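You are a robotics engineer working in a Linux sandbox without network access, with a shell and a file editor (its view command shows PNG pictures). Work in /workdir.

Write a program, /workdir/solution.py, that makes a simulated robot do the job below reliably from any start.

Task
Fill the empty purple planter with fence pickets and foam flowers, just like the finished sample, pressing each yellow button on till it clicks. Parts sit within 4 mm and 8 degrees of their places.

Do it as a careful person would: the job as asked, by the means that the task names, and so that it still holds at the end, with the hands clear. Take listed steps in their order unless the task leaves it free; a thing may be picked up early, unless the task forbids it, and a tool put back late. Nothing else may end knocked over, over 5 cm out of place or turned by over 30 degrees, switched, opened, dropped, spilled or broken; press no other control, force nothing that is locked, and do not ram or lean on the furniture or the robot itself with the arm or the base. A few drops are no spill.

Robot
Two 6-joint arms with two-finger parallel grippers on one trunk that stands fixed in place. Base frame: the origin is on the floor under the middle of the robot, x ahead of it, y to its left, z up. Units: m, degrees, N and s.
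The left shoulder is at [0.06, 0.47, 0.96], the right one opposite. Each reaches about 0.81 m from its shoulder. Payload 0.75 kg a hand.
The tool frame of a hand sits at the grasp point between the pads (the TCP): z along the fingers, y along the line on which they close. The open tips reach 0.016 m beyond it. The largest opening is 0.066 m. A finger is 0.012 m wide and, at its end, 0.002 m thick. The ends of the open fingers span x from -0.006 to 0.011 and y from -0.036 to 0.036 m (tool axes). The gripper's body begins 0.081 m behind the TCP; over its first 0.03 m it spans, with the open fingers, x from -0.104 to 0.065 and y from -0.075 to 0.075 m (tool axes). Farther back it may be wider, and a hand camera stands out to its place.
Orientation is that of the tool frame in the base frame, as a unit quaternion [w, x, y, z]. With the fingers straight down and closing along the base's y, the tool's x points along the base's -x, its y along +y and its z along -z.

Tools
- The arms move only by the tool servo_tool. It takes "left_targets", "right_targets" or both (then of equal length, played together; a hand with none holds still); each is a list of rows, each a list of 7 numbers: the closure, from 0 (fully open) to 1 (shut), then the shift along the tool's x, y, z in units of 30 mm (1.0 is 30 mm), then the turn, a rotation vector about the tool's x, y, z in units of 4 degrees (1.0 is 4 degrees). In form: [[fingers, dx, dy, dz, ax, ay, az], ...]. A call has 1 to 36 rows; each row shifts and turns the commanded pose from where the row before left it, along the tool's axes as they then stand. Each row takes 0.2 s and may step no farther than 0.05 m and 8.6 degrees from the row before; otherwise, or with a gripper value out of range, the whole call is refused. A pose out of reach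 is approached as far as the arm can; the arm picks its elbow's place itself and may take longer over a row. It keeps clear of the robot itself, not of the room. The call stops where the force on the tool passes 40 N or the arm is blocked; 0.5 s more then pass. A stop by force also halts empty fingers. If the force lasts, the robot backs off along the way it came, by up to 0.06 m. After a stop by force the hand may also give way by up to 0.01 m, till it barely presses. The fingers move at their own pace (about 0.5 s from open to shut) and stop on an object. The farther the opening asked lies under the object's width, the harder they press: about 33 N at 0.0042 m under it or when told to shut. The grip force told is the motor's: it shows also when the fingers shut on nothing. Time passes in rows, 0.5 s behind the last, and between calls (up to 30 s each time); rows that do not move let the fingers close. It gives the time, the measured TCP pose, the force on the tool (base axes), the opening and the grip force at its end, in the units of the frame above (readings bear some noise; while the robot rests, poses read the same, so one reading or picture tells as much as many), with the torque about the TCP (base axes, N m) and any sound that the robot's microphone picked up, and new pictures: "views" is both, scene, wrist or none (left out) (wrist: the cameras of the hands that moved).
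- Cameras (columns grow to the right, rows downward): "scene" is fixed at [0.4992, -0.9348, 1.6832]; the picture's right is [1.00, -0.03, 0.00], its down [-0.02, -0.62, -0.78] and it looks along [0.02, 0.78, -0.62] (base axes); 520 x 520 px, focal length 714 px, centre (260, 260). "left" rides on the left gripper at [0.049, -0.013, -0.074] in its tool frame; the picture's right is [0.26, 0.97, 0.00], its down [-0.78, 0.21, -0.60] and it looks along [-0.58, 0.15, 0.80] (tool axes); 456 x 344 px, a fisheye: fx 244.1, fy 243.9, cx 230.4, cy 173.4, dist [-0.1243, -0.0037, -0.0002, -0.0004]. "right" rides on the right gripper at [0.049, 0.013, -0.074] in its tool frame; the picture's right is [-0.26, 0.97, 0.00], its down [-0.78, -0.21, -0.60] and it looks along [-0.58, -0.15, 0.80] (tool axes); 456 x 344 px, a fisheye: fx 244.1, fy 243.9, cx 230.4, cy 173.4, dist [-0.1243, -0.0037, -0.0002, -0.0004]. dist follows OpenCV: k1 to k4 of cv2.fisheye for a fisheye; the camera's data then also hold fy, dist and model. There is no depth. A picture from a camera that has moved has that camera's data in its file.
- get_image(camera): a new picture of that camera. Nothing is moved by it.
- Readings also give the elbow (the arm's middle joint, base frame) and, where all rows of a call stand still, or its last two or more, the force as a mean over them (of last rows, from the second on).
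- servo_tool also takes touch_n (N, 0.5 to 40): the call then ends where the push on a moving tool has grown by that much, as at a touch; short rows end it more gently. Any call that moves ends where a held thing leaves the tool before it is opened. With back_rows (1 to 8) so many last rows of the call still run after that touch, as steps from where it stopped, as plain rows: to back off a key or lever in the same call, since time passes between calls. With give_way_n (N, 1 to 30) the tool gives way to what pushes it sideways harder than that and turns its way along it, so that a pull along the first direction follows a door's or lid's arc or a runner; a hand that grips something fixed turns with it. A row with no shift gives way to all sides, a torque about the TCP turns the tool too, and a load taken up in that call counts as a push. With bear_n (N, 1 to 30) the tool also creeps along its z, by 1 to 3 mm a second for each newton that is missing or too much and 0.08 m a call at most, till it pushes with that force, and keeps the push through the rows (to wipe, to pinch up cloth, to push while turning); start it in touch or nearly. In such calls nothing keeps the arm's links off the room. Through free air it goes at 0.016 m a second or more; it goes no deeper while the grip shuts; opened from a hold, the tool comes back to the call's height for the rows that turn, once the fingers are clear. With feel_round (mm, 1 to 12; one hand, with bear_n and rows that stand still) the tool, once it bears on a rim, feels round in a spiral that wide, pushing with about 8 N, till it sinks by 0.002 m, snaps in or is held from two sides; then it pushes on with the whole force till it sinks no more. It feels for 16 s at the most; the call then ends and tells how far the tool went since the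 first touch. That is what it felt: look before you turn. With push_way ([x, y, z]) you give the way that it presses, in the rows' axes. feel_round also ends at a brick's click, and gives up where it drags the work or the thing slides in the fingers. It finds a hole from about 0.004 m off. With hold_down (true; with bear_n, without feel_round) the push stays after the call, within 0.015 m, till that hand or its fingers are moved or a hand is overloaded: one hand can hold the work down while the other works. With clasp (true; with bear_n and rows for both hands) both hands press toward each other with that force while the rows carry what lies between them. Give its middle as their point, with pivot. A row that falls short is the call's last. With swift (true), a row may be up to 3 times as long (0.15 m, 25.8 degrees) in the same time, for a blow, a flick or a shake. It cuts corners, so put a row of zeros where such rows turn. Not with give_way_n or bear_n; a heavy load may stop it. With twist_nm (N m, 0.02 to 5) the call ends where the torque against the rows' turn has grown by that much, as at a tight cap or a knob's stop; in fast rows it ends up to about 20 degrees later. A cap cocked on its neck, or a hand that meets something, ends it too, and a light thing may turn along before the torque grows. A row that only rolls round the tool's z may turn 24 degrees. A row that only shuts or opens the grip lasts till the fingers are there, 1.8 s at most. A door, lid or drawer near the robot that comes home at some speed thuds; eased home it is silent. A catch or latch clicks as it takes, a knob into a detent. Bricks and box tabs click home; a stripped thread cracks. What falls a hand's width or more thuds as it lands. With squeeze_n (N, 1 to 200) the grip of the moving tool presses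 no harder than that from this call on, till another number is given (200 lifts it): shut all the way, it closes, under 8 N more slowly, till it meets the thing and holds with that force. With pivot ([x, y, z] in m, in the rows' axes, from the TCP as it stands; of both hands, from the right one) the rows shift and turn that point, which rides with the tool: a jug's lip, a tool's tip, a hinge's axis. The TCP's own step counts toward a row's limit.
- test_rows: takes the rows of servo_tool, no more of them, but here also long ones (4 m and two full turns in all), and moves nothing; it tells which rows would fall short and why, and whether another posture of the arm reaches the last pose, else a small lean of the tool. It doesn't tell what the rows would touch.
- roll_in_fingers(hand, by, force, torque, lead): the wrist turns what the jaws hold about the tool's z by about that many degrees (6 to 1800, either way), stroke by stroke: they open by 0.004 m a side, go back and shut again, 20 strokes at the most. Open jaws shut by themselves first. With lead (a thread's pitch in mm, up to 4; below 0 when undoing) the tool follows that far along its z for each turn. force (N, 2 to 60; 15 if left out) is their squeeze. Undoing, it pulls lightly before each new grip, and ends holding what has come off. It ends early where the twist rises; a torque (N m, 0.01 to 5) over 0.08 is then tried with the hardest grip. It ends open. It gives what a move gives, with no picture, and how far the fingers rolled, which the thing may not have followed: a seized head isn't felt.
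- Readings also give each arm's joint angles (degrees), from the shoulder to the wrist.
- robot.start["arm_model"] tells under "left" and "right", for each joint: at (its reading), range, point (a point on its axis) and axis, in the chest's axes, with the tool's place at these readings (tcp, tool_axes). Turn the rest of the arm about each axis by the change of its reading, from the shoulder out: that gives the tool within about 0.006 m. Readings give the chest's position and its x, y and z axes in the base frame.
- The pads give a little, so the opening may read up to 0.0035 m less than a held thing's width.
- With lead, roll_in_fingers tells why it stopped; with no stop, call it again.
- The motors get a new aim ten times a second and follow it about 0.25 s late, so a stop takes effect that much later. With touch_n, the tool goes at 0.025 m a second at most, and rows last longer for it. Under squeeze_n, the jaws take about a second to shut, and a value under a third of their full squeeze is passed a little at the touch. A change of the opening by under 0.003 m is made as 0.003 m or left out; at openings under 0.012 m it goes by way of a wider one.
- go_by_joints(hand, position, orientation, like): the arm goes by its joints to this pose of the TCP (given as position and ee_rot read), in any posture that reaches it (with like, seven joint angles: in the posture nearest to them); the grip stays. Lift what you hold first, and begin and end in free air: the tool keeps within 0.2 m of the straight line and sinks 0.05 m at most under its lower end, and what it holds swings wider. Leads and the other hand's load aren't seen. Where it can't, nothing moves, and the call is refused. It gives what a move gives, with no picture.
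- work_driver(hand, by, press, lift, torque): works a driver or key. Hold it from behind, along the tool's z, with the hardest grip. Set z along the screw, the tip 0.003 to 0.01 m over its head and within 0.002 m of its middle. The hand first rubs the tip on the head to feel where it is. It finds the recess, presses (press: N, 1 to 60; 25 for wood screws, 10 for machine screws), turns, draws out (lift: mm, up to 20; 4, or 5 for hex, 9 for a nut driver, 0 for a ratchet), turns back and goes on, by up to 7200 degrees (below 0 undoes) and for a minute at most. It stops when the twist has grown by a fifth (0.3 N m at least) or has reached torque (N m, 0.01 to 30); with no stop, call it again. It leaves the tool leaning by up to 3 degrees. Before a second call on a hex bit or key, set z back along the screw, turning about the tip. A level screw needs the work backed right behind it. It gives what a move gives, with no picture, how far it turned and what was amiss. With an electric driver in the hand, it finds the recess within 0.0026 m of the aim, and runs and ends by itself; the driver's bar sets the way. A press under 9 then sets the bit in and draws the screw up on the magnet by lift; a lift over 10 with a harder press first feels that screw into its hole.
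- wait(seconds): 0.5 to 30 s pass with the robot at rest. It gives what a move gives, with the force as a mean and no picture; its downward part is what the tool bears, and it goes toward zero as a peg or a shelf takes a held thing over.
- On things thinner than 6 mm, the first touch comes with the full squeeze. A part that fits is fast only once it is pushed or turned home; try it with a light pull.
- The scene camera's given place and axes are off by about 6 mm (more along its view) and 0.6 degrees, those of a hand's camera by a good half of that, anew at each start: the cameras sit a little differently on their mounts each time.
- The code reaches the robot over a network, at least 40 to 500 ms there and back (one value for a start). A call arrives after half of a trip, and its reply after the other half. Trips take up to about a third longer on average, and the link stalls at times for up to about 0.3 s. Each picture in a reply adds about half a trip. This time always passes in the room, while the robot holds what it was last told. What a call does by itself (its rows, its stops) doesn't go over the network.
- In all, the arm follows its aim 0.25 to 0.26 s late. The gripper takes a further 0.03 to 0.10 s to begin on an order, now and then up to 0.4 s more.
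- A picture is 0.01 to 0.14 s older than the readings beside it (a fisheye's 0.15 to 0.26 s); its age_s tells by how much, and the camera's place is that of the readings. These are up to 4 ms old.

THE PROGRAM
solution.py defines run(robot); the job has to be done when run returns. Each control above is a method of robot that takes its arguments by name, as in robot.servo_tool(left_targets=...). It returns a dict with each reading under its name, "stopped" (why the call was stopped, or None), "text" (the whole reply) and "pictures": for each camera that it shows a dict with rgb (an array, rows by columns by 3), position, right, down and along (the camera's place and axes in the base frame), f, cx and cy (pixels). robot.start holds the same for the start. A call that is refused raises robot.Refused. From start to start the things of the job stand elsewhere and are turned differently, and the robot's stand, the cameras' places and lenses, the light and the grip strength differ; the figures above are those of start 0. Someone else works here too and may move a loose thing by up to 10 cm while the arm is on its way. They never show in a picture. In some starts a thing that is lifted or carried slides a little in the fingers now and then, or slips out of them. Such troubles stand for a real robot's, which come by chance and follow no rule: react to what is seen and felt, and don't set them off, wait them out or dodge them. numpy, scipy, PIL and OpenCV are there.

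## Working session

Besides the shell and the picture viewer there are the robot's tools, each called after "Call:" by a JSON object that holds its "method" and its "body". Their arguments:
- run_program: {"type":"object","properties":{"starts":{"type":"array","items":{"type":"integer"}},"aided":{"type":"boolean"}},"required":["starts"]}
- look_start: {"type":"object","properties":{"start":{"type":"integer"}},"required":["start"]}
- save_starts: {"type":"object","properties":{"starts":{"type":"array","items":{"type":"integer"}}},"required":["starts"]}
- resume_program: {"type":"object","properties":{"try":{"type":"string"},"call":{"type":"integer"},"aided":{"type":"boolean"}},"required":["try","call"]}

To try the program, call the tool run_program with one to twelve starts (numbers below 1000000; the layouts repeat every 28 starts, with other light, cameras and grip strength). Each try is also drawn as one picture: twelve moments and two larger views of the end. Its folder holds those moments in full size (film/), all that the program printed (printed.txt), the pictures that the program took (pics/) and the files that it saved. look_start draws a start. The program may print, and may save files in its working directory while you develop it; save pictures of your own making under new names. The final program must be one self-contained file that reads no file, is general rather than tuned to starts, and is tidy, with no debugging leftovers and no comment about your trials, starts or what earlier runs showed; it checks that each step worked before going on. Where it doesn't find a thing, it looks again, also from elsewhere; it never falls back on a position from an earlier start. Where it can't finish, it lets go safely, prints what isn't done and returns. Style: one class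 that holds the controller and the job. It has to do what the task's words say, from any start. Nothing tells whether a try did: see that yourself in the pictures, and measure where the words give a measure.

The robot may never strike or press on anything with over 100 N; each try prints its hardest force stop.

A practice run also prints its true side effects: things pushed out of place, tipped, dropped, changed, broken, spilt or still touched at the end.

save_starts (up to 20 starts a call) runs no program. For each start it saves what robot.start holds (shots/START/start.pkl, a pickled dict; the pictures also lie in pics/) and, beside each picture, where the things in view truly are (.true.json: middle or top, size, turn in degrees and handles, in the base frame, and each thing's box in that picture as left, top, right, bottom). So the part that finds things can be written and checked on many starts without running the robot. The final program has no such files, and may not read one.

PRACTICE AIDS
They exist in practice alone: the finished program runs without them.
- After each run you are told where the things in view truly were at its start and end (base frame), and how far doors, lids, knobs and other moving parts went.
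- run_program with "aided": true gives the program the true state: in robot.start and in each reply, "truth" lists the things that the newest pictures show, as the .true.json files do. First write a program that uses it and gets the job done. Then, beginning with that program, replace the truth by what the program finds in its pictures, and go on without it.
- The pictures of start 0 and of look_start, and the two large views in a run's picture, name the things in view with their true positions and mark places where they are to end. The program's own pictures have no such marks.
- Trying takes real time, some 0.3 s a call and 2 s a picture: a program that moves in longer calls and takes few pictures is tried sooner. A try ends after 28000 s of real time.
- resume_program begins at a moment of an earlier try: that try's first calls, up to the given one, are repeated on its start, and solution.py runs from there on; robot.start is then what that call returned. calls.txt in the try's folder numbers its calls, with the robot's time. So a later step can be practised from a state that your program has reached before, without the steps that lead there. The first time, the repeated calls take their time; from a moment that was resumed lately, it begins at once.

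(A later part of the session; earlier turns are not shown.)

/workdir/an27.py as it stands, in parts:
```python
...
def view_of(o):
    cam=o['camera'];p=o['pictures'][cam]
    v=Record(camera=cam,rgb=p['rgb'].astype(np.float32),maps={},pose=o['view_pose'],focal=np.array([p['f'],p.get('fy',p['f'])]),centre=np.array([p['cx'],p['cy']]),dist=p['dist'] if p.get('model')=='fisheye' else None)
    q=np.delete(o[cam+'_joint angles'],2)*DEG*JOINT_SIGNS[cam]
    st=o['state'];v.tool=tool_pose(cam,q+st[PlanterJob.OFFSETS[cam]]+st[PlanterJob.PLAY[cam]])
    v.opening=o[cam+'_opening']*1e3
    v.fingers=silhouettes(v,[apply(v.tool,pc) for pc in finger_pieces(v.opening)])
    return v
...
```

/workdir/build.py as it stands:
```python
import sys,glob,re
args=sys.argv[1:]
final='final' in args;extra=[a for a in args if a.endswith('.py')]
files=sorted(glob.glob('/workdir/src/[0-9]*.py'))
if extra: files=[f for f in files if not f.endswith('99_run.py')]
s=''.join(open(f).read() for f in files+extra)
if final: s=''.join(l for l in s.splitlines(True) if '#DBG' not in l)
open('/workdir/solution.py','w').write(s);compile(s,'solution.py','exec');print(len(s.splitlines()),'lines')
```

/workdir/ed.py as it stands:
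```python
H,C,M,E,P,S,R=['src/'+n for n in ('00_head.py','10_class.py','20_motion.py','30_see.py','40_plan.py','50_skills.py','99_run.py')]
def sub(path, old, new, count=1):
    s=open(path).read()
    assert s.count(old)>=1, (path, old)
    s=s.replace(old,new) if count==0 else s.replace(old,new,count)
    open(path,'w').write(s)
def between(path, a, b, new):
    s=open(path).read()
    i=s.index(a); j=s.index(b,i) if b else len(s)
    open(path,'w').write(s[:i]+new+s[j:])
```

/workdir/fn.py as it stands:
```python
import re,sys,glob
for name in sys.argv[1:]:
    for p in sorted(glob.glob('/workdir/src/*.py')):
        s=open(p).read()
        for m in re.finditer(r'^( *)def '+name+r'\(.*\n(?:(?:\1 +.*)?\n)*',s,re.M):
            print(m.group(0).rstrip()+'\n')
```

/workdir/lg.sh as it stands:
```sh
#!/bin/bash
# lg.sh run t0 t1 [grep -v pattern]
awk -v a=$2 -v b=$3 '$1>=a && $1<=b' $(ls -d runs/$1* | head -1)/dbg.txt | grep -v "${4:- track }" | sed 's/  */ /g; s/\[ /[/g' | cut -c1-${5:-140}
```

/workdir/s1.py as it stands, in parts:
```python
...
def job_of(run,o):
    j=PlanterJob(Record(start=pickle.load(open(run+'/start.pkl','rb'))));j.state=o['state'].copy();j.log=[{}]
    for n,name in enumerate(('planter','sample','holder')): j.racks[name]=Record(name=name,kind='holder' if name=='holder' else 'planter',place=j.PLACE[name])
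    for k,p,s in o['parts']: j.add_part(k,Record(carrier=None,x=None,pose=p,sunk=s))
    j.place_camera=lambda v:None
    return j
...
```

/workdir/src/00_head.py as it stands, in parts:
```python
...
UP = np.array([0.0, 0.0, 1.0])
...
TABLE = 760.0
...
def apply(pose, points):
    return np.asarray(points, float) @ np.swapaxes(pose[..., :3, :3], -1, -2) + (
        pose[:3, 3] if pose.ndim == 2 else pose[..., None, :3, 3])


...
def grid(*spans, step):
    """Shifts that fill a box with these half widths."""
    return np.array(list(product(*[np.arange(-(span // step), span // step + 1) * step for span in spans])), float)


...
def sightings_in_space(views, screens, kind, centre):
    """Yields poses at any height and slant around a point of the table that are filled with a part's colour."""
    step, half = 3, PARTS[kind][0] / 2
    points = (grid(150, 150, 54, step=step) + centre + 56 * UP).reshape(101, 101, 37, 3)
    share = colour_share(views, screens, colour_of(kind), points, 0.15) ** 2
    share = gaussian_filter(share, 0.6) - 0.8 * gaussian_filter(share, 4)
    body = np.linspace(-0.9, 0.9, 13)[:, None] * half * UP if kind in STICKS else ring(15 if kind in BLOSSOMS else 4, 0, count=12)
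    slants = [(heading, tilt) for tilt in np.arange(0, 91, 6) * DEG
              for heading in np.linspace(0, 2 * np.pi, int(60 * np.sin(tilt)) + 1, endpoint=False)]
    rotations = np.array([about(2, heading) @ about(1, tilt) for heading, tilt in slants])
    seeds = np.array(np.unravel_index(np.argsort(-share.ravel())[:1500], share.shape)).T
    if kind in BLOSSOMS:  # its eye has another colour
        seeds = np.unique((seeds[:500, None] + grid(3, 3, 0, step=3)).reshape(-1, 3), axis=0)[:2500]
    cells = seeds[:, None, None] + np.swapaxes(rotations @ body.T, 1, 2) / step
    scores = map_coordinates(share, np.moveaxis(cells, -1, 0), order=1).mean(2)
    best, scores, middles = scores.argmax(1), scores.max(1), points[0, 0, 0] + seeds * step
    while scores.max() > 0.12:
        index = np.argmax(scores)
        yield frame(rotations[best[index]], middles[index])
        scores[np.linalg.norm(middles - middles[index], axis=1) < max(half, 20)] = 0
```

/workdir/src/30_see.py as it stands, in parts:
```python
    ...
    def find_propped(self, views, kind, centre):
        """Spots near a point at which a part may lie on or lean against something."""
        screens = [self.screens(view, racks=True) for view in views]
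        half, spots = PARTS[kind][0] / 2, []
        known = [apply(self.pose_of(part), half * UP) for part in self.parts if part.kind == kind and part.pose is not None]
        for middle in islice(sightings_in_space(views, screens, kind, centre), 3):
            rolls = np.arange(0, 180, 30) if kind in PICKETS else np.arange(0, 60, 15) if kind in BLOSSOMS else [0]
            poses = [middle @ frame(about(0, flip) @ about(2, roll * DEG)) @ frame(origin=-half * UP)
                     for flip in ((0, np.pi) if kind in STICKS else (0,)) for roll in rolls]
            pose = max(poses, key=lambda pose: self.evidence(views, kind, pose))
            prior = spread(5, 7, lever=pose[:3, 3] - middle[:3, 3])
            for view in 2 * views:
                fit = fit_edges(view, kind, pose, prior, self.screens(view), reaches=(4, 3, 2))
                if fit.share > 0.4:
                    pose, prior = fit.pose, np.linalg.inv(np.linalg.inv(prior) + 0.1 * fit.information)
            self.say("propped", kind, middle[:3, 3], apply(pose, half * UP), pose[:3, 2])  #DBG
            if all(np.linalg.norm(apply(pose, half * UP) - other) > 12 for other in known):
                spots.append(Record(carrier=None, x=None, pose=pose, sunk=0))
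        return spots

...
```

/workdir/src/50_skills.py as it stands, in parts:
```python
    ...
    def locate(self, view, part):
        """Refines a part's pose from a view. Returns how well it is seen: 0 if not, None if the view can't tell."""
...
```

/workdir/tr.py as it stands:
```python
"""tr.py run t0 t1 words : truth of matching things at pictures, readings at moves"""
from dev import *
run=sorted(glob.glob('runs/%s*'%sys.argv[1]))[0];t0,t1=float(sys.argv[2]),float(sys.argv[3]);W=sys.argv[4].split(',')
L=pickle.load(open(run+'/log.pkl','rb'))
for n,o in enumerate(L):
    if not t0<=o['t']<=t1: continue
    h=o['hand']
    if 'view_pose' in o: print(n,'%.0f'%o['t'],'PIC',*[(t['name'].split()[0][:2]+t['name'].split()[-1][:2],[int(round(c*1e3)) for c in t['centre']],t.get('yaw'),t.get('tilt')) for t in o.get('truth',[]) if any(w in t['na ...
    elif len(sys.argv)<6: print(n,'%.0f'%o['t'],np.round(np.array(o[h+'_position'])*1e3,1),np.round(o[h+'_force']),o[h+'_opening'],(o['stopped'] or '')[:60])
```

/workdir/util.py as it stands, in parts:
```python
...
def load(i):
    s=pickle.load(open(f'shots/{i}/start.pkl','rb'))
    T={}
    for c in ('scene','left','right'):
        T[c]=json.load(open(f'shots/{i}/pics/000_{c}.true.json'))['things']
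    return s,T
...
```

```bash
cd /workdir && cat s1.py; ./lg.sh 039_start253 1080 1160 track | head -60
```

```text
"""offline: free search after each drop of run(s)"""
from dev import *
from an27 import view_of
def job_of(run,o):
    j=PlanterJob(Record(start=pickle.load(open(run+'/start.pkl','rb'))));j.state=o['state'].copy();j.log=[{}]
    for n,name in enumerate(('planter','sample','holder')): j.racks[name]=Record(name=name,kind='holder' if name=='holder' else 'planter',place=j.PLACE[name])
    for k,p,s in o['parts']: j.add_part(k,Record(carrier=None,x=None,pose=p,sunk=s))
    j.place_camera=lambda v:None
    return j
if __name__=='__main__':
  for run in sorted(sum([glob.glob('runs/%s*'%a) for a in sys.argv[1:]],[])):
    L=pickle.load(open(run+'/log.pkl','rb'));lines=open(run+'/dbg.txt').read().split('\n')
    for n,l in enumerate(lines):
        if ('DROP' in l) and 'LOST' in lines[n+1]:
            t=float(l.split()[0]);kind=lines[n+1].split('LOST ')[-1];key={'picket':kind.split()[0]+' fence','stem':kind.split()[0]+' flower stem','blossom':'blossom','button':'button'}[kind.split()[-1]]
            c=np.array(l.split('[')[1].strip(']').split(),float)*(1,1,0)+TABLE*UP
            P=[o for o in L if o['t']>t+1 and 'view_pose' in o][:3]
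            j=job_of(run,P[-1]);views=[view_of(o) for o in P]
            tr=[x for o in P for x in o['truth'] if key in x['name']]
            out=[];j.say=lambda *w:None
            t0=time.time();spots=j.find_propped(views,kind,c);dt=time.time()-t0
            print(run[5:],int(t),kind,'%.1fs'%dt)
            for s in spots:
                tl=Record(**{**vars(s),'kind':kind});m=apply(s.pose,PARTS[kind][0]/2*UP)
                sc=sum(j.locate(v,tl) or 0 for v in views)
                x=min(tr,key=lambda x:np.linalg.norm(np.array(x['centre'])*1e3-m)) if tr else None
                if sc>5 or s is spots[0]: print('    %3.0f'%sc,m.round(),'tilt %.0f'%(np.arccos(s.pose[2,2])/DEG),*(('err',(m-np.array(x['centre'])*1e3).round(1),x['tilt']) if x else ()))
1080 locate 721 button held *0.78/23/0.8 0.73/22/0.8 0.73/22/0.8 [-0. 0. 0.01 -0. -0. 0. ]
1080 locate 721 orange blossom *0.92/88/0.0 0.93/88/0.0 [0.22 0.18 0.27 5.76 0.82 -0.19]
1080 pin 0.72 25 [-0.31 -1.19 -0.06] [0.03 1.3 0.11]
1082 NOTE DROP
1083 LOST button
1083 SETBACK the button is not where it should be
1111 propped button [280.33 61.82 852. ] [280.76 61.76 844.19] [-0.02 0.04 1. ]
1111 propped button [361.33 19.82 834. ] [361.33 19.82 834. ] [0.03 1. 0. ]
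1111 propped button [385.33 16.82 843. ] [385.33 16.82 843. ] [0.03 1. 0. ]
1111 table button 566.0 608.0 0.414716
1111 locate 735 button 0.13/23/0.0 0.10/20/0.0 [-2.74 -0.65 1.57 0.3 -1.15 -0.37]
1111 locate 735 button 0.18/22/0.0 0.27/22/0.0 [-0.33 0.6 -0.45 -0.28 -0.25 -0.22]
1111 locate 735 button 0.14/29/0.0 0.16/25/0.0 [0.23 2.24 -0.26 -0.83 0.04 -0.71]
1111 locate 735 button 0.19/21/0.0 0.20/20/0.0 [0.96 1.4 0.29 -0.57 0.55 -2.07]
1111 locate 735 button 0.09/22/0.0 0.23/22/0.0 [-0.48 2. 0.48 -0.48 -0.08 2.17]
1111 search button [335.21 52.71 891. ] 0 11.92
1111 locate 735 button 0.00/0/0.0 0.00/0/0.0 [0. 0. 0. 0. 0. 0.]
1111 locate 735 button 0.00/0/0.0 0.00/0/0.0 [0. 0. 0. 0. 0. 0.]
1111 locate 735 button 0.00/0/0.0 0.00/0/0.0 [0. 0. 0. 0. 0. 0.]
1111 locate 735 button 0.00/0/0.0 0.00/0/0.0 [0. 0. 0. 0. 0. 0.]
1111 locate 735 button 0.00/0/0.0 0.00/0/0.0 [0. 0. 0. 0. 0. 0.]
1111 search button [361.33 19.82 834. ] 0 34.21
1111 locate 735 button 0.00/0/0.0 0.00/0/0.0 [0. 0. 0. 0. 0. 0.]
1111 locate 735 button 0.00/0/0.0 0.00/0/0.0 [0. 0. 0. 0. 0. 0.]
1111 locate 735 button 0.00/0/0.0 0.00/0/0.0 [0. 0. 0. 0. 0. 0.]
1111 locate 735 button 0.00/0/0.0 0.00/0/0.0 [0. 0. 0. 0. 0. 0.]
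1111 locate 735 button 0.00/7/0.0 0.00/7/0.0 [0. 0. 0. 0. 0. 0.]
1111 search button [385.33 16.82 843. ] 0 56.36
1124 fingers right 0.98 [-0.5 -0.1 1.1] 0.98 [-0.5 -0.1 1.1] 0.93 [-0.5 -0.1 1. ]
1128 fingers right 0.77 [-0. 0.4 -0.4] 0.78 [-0. 0.4 -0.4] 0.88 [1.2 1.3 -3.9]
1132 fingers right 0.89 [-0.5 -0.2 1.2] 0.92 [-0.5 -0.2 1.3] 0.88 [1.1 1.2 -3.4]
1142 fingers left 1.00 [-0.1 0.2 0.1] 1.00 [-0.1 0.2 0.1] 0.84 [-0.1 0.2 0.1]
1146 fingers left 0.93 [-0.1 0.2 0.2] 0.94 [-0.1 0.2 0.1] 0.84 [2. -3. -6.4]
1149 fingers left 0.96 [-0.1 0.2 0.1] 0.93 [-0.1 0.2 0.1] 0.95 [-0.1 0.2 0.1]
1152 fingers left 1.00 [-0.1 0.1 0. ] 1.00 [-0.1 0.1 0. ] 1.00 [-0.1 0.1 0. ]
1155 locate 753 button 0.00/0/0.0 0.00/0/0.0 [0. 0. 0. 0. 0. 0.]
1155 locate 753 button 0.10/10/0.0 0.18/11/0.0 [0.42 1.24 0.45 -0.3 0.07 0.52]
1155 locate 753 button 0.12/17/0.0 0.00/16/0.0 [-1. -0.98 -0.33 0.14 -0.11 0.53]
1155 locate 753 button *0.57/7/0.0 0.00/0/0.0 [-2.86 1.83 -0.35 -0.42 -0.55 -0.18]
1155 locate 753 button 0.00/0/0.0 0.00/0/0.0 [0. 0. 0. 0. 0. 0.]
1155 locate 753 button 0.00/0/0.0 0.00/0/0.0 [0. 0. 0. 0. 0. 0.]
1155 locate 753 button 0.00/0/0.0 0.00/0/0.0 [0. 0. 0. 0. 0. 0.]
1155 locate 753 button *0.50/10/0.0 0.36/11/0.0 [0.38 -2.42 1.59 0.37 0.12 -0.17]
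1155 search button [335.65 50.02 892.59] 2.0 9.3
```

```bash
cd /workdir && ./lg.sh 039_start257 1440 1540 track | head -70; python3 tr.py 039_start257 1440 1540 button | head -50
```

```text
1440 locate 1007 button held 0.81/27/0.0 *0.96/27/0.0 0.96/27/0.0 [-0. -0.14 -0.53 0. 0. -0. ]
1440 spin 2 0.1
1440 spin 2 0.1
1442 locate 1009 button held *0.96/27/0.0 0.96/27/0.0 0.96/27/0.0 [-0. -0. 0. 0. 0. -0.]
1442 locate 1009 orange blossom *0.95/73/0.0 0.77/74/0.0 [-0.46 0.3 0.71 -0.53 1.55 -0.38]
1442 pin 0.7 20 [0.51 0.29 0.01] [-0.41 0.18 -0.31]
1444 NOTE DROP
1445 >> heard: thud
1445 LOST button
1445 SETBACK the button is not where it should be
1463 propped button [452.78 28.74 855. ] [455.95 23.76 845.02] [0.42 -0.51 0.75]
1463 propped button [437.78 127.74 870. ] [435.86 132.08 865.68] [0.02 -0.02 1. ]
1463 propped button [446.78 40.74 870. ] [455.09 25.54 846.37] [-0.18 0.06 0.98]
1463 table button 690.0 350.0 0.429572
1463 locate 1022 button 0.13/23/0.0 0.13/23/0.0 [-1.31 -1.64 1.23 0.91 -0.71 0.06]
1463 locate 1022 button *0.45/20/0.0 0.44/18/0.0 [3.76 0.47 0.57 -0.39 0.86 -0.64]
1463 locate 1022 button 0.12/26/0.0 *0.50/26/0.0 [5.09 3.79 0.99 -0.63 2. 1.62]
1463 locate 1022 button 0.06/17/0.0 0.06/17/0.0 [-0.2 -1.58 0.04 0.31 -0.04 -0.12]
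1463 locate 1022 button 0.11/19/0.0 *0.44/18/0.0 [-1.19 -5.74 -3.01 1.69 0.1 -3.41]
1463 search button [453.71 76.41 889.54] 10.8 18.83
1463 FOUND button [453.71 76.41 889.54] 3.05 0 10.02
1463 PLAN bbu+0:L18/17=11
1470 locate 1025 button *0.50/30/0.0 0.50/30/0.0 [0.89 2.38 0.31 -0.55 0.4 -6.31]
1472 locate 1027 button *0.44/32/0.0 0.38/34/0.0 [-0.7 0.77 -0.48 -0.26 -0.21 -1.32]
1475 locate 1030 button 0.00/40/0.0 0.00/40/0.0 [0. 0. 0. 0. 0. 0.]
1482 at grasp 0.51
1483 opening 0.0
1485 locate 1041 button held 0.00/19/0.0 0.00/19/0.0 0.04/23/0.0 [0. 0. 0. 0. 0. 0.]
1485 LOST button
1485 SETBACK the button is not where it should be
1505 propped button [453.4 26.32 852. ] [456.16 25. 844.79] [-0. 0.03 1. ]
1505 propped button [435.4 128.32 870. ] [436.12 132.13 865.35] [0.01 -0. 1. ]
1505 propped button [447.4 38.32 867. ] [447.4 38.32 867. ] [0.5 -0.55 0.67]
1505 table button 688.0 354.0 0.39278078
1505 locate 1052 button 0.17/23/0.0 0.00/23/0.0 [-0.98 -1.84 1.26 0.91 -0.65 -1.67]
1505 locate 1052 button 0.36/22/0.0 0.32/22/0.0 [1.53 -0.94 0.92 0.65 0.04 0.03]
1505 locate 1052 button 0.00/29/0.0 0.40/30/0.0 [0. 0. 0. 0. 0. 0.]
1505 locate 1052 button *0.50/22/0.0 0.50/22/0.0 [1.54 4.02 0.51 -1.1 0. -0.17]
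1505 locate 1052 button *0.50/18/0.0 0.50/18/0.0 [-2.76 2.17 -0.22 -0.96 -0.74 -2.37]
1505 search button [444.46 84.37 891.29] 8.0 11.38
1505 locate 1052 button 0.00/13/0.0 0.31/13/0.0 [0. 0. 0. 0. 0. 0.]
1505 locate 1052 button 0.00/7/0.0 0.00/0/0.0 [0. 0. 0. 0. 0. 0.]
1505 locate 1052 button 0.22/23/0.0 *0.61/23/0.5 [4.31 -4.85 -0.51 -0.81 -0.44 0.85]
1505 locate 1052 button 0.06/18/0.2 *0.67/18/0.4 [-12.47 0.46 -2.15 -0.5 -1.22 0.08]
1505 locate 1052 button 0.09/22/0.0 0.32/22/0.2 [0.54 -2.41 -0.03 -0.01 -0. -0.01]
1505 search button [439.17 34.08 864.5 ] 13.7 45.53
1505 FOUND button [439.17 34.08 864.5 ] 45.9 None 8.56
1505 NOTE tip up 0.0 left 4 8 5.65
1515 locate 1055 button 0.03/29/0.0 0.17/29/0.0 [0.28 0.04 0. -0. 0. 0. ]
1515 LOST button
1515 SETBACK the button is not where it should be
1532 propped button [454.17 28.08 852. ] [455.81 24.04 844.97] [-0.52 -0.56 0.64]
1532 propped button [436.17 130.08 870. ] [434.96 131.46 864.36] [0.04 -0.06 1. ]
1532 locate 1066 button 0.00/23/0.0 0.00/23/0.0 [0. 0. 0. 0. 0. 0.]
1532 locate 1066 button 0.09/23/0.0 0.33/21/0.0 [0.36 -1.44 0.8 0.5 0.07 -0.53]
1532 locate 1066 button 0.00/28/0.0 0.09/23/0.0 [0. 0. 0. 0. 0. 0.]
1532 locate 1066 button *0.48/21/0.0 0.05/20/0.0 [0.62 1.81 0.46 -0. 0.47 -0.9 ]
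1532 locate 1066 button *0.59/17/0.0 0.56/18/0.0 [-3.38 2.44 -0.22 -0.26 -1.12 0.58]
1532 search button [443.03 82.16 891.24] 8.6 48.24
1006 1440 [447.5  89.3 936.2] [ 17. -18.   2.] 0.0152 
1007 1440 PIC ('flbu', [442, 85, 924], -73.0, 0) ('flbu', [454, 35, 844], 78.0, 0) ('flbu', [432, 142, 866], -147.0, 0)
1008 1442 [448.2  91.2 930.7] [ 0. -1.  4.] 0.0152 
1009 1442 PIC ('flbu', [443, 87, 918], -73.0, 0) ('flbu', [454, 35, 844], 78.0, 0) ('flbu', [432, 142, 866], -147.0, 0)
1010 1444 [441.5  96.1 932.5] [ 16. -17.   2.] 0.0152 
1011 1445 [440.3  95.7 933. ] [ 15. -15.   2.] 0.026 
1012 1447 [439.9  95.3 932.5] [ 15. -15.   1.] 0.066 
1013 1451 [493.2 160.8 959.7] [-22.  16.  -7.] 0.066 
1014 1451 PIC ('flbu', [-123, 160, 6], 177.0, 180) ('flbu', [454, 35, 844], 78.0, 0) ('flbu', [432, 142, 866], -147.0, 0)
1015 1454 [420.8 195.4 959.7] [ 15. -12.   3.] 0.066 
1016 1454 PIC ('flbu', [-123, 160, 6], 177.0, 180) ('flbu', [454, 35, 844], 78.0, 0) ('flbu', [432, 142, 866], -147.0, 0)
1017 1457 [439.3  96.6 958.6] [-18.  20.  -7.] 0.066 
1018 1457 PIC ('flbu', [-123, 160, 6], 177.0, 180) ('flbu', [454, 35, 844], 78.0, 0) ('flbu', [432, 142, 866], -147.0, 0)
1019 1460 [344.7 124.1 960.4] [ 13. -16.   2.] 0.066 
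1020 1460 PIC ('flbu', [-123, 160, 6], 177.0, 180) ('flbu', [454, 35, 844], 78.0, 0) ('flbu', [432, 142, 866], -147.0, 0)
1021 1463 [370.   48.9 959.2] [-14.  22.  -7.] 0.066 
1022 1463 PIC ('flbu', [-123, 160, 6], 177.0, 180) ('flbu', [454, 35, 844], 78.0, 0) ('flbu', [432, 142, 866], -147.0, 0)
1023 1467 [369.7  48.2 959.5] [-11.  16.  -4.] 0.0299 
1024 1470 [458.2  91.2 939.2] [ 14. -17.   1.] 0.0299 
1025 1470 PIC ('flbu', [-123, 160, 6], 177.0, 180) ('flbu', [454, 35, 844], 78.0, 0) ('flbu', [432, 142, 866], -147.0, 0)
1026 1472 [457.2  94.6 926.4] [ 0. -1.  4.] 0.0299 
1027 1472 PIC ('flbu', [-123, 160, 6], 177.0, 180) ('flbu', [454, 35, 844], 78.0, 0) ('flbu', [432, 142, 866], -147.0, 0)
1028 1473 [457.7  94.7 926.8] [ 15. -19.   2.] 0.0299 
1029 1475 [457.6  92.9 905.6] [ 3. -2.  5.] 0.0299 
1030 1475 PIC ('flbu', [-123, 160, 6], 177.0, 180) ('flbu', [454, 35, 844], 78.0, 0) ('flbu', [432, 142, 866], -147.0, 0)
1031 1476 [458.   92.4 904.9] [ 2. -4.  5.] 0.0299 
1032 1477 [457.2  93.6 903.3] [ 4. -7.  4.] 0.0299 
1033 1478 [457.5  93.4 902.9] [ 0. -0.  5.] 0.0299 
1034 1478 [457.4  94.1 903.2] [-15.  16.  -3.] 0.0299 
1035 1479 [457.8  94.  903.4] [-14.  16.  -2.] 0.0299 
1036 1480 [458.1  94.  903.4] [-15.  17.  -2.] 0.0299 
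1037 1481 [458.7  93.2 904. ] [-15.  17.  -3.] 0.0299 
1038 1482 [458.2  93.1 903.8] [ 3. -3.  2.] 0.0299 
1039 1483 [458.1  92.6 903.7] [2. 0. 1.] 0.0 
1040 1485 [458.3  90.9 929.4] [-2.  3. -8.] 0.0 
1041 1485 PIC ('flbu', [-123, 160, 6], 177.0, 180) ('flbu', [454, 35, 844], 78.0, 0) ('flbu', [432, 142, 866], -147.0, 0)
1042 1487 [457.8  90.6 933.4] [-4.  4. -7.] 0.0658 
1043 1493 [508.7 156.  958.9] [-24.  17.  -8.] 0.0658 
1044 1493 PIC ('flbu', [-123, 160, 6], 177.0, 180) ('flbu', [454, 35, 844], 78.0, 0) ('flbu', [432, 142, 866], -147.0, 0)
1045 1496 [435.7 190.5 960.9] [ 16. -12.   2.] 0.0658 
1046 1496 PIC ('flbu', [-123, 160, 6], 177.0, 180) ('flbu', [454, 35, 844], 78.0, 0) ('flbu', [432, 142, 866], -147.0, 0)
1047 1499 [456.4  91.5 957.7] [-21.  21.  -8.] 0.0658 
1048 1499 PIC ('flbu', [-123, 160, 6], 177.0, 180) ('flbu', [454, 35, 844], 78.0, 0) ('flbu', [432, 142, 866], -147.0, 0)
1049 1502 [360.6 120.  959.5] [ 14. -15.   3.] 0.0658 
1050 1502 PIC ('flbu', [-123, 160, 6], 177.0, 180) ('flbu', [454, 35, 844], 78.0, 0) ('flbu', [432, 142, 866], -147.0, 0)
1051 1505 [386.6  42.4 959.5] [-15.  23.  -7.] 0.0658 
1052 1505 PIC ('flbu', [-123, 160, 6], 177.0, 180) ('flbu', [454, 35, 844], 78.0, 0) ('flbu', [432, 142, 866], -147.0, 0)
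1053 1510 [386.3  41.8 960.1] [-14.  20.  -6.] 0.0297 
1054 1515 [440.1  48.6 932.9] [ 19. -21.   3.] 0.0297 
1055 1515 PIC ('flbu', [-123, 160, 6], 177.0, 180) ('flbu', [454, 35, 844], 78.0, 0) ('flbu', [432, 142, 866], -147.0, 0)
```

```bash
cd /workdir && cat > /tmp/e.py <<'EOF'
from ed import *
sub(H, "points = (grid(150, 150, 54, step=step) + centre + 56 * UP).reshape(101, 101, 37, 3)", "points = (grid(150, 150, 69, step=step) + centre + 71 * UP).reshape(101, 101, 47, 3)")
EOF
PYTHONPATH=.:$PYTHONPATH python3 /tmp/e.py && python3 build.py && cat > s3.py <<'EOF'
"""offline: search views after time t: s3.py RUN t"""
from s1 import *
run='runs/'+sys.argv[1];t=float(sys.argv[2]);L=pickle.load(open(run+'/log.pkl','rb'))
P=[o for o in L if o['t']>t and 'view_pose' in o][:5]
j=job_of(run,P[-1]);views=[view_of(o) for o in P];j.say=lambda *w:None
pre=[o for o in L if o['t']<t and 'view_pose' in o][-1]
c=np.array([x['centre'] for x in pre['truth'] if 'button' in x['name']])*1e3
c=c[c[:,2].argmax()]*(1,1,0)+TABLE*UP
print([ (np.array(x['centre'])*1e3).round() for x in P[-1]['truth'] if 'button' in x['name']])
t0=time.time();spots=j.find_propped(views,'button',c);print(time.time()-t0)
for s in spots:
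    tl=Record(**{**vars(s),'kind':'button'});m=apply(s.pose,6*UP)
    sc=[j.locate(v,tl) or 0 for v in views];print(m.round(),np.round(sc),apply(tl.pose,6*UP).round())
EOF
PYTHONPATH=.:$PYTHONPATH python3 s3.py 039_start253 1084; PYTHONPATH=.:$PYTHONPATH python3 s3.py 039_start251 1619; python3 show.py 039_start253 1084 1112 c=3 o=0 s=1; python3 fn.py colour_share likeness colour_map
```

```text
2327 lines
[array([387.,  44., 866.]), array([279.,  62., 844.]), array([334.,  38., 891.])]
2.324787139892578
[336.  37. 890.] [14. 12. 16. 13. 11.] [333.  35. 893.]
[260.  72. 892.] [0. 0. 0. 6. 0.] [260.  72. 891.]
[array([405.,  -5., 844.]), array([412., 104., 866.]), array([427.,  39., 889.])]
2.0570878982543945
[423.  40. 889.] [12. 11. 18. 10. 14.] [421.  39. 890.]
5
def colour_share(views, screens, colour, points, caution):
    """How much of a colour the views show at those of the points that are not under one of their screens."""
    total, weights = np.zeros((2, *points.shape[:-1]), np.float32)
    for view, outlines in zip(views, screens):
        pixels, tops = project(view, points), np.zeros(view.rgb.shape[:2], np.float32)
        for outline in sorted(outlines, key=lambda outline: outline[:, 2].max()):
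            cv2.fillPoly(tops, [np.int32(project(view, walk(view, outline, 4)[0]))], outline[:, 2].max())
        rays = view.pose[:3, 3] - points
        distances = np.linalg.norm(rays, axis=-1)
        weight = np.minimum(view.focal[0] / distances * (np.maximum(rays[..., 2], 0) / distances) ** 1.5, 1) ** 2
        weight *= in_picture(view, pixels) * (points[..., 2] > sample(tops, pixels) + 1)
        total += weight * sample(colour_map(view, colour), pixels)
        weights += weight
    return total / (weights + caution)

def likeness(rgb, colour):
    """How well colours (0 to 255) belong to a class, from 0 to 1."""
    score = membership(rgb, colour)
    if colour in ("red", "orange", "pink"):  # in bright light their red is cut off
        lost = rgb * (0.25, 0, 0) * np.clip((rgb[..., :1] - 225) / 25, 0, 1)
        return np.maximum(score, membership(rgb + lost, colour))
    return score * (1 - membership(rgb, "lavender")) if colour == "white" else score

def colour_map(view, colour):
    if colour not in view.maps:
        view.maps[colour] = likeness(cv2.GaussianBlur(view.rgb, (0, 0), 0.6), colour)
    return view.maps[colour]
```

View /workdir/v/a.png

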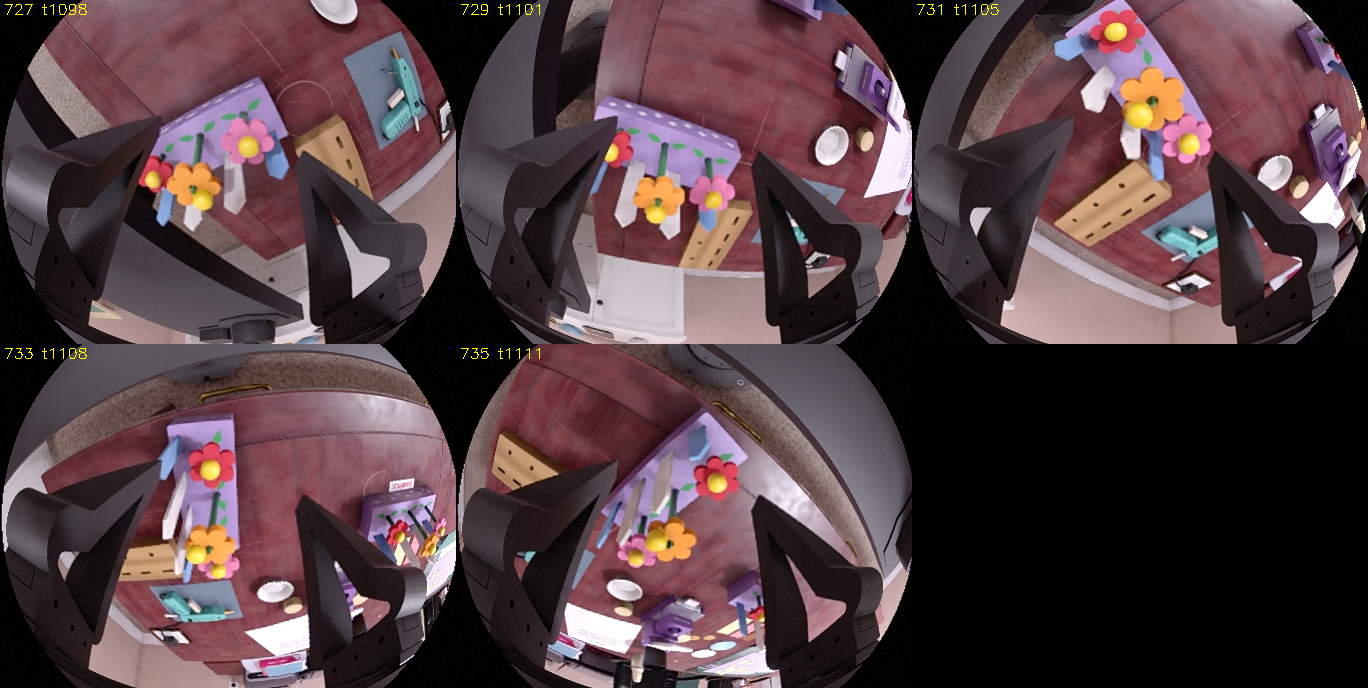

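```bash
cd /workdir && grep -n "#DBG HOOK" src/50_skills.py > drop_button_hook.txt; sed -i '/#DBG HOOK/d' src/*.py; sed -i '/self.jams\|"jams"/d' src/50_skills.py; sed -i 's/for middle in islice(sightings_in_space(views, screens, kind, centre), 3):/for middle in islice(sightings_in_space(views, screens, kind, centre), 5):/' src/30_see.py; python3 build.py; grep -n "jams\|HOOK" src/*.py; rm -rf src_039; cp -r src src_039
```

```text
2319 lines
src/50_skills.py:214:            if ease > DEG:  # a stick jams if it leans as far as it can
src/50_skills.py:231:            raise Setback("the %s jams in the %s" % (part.kind, rack.name))
```

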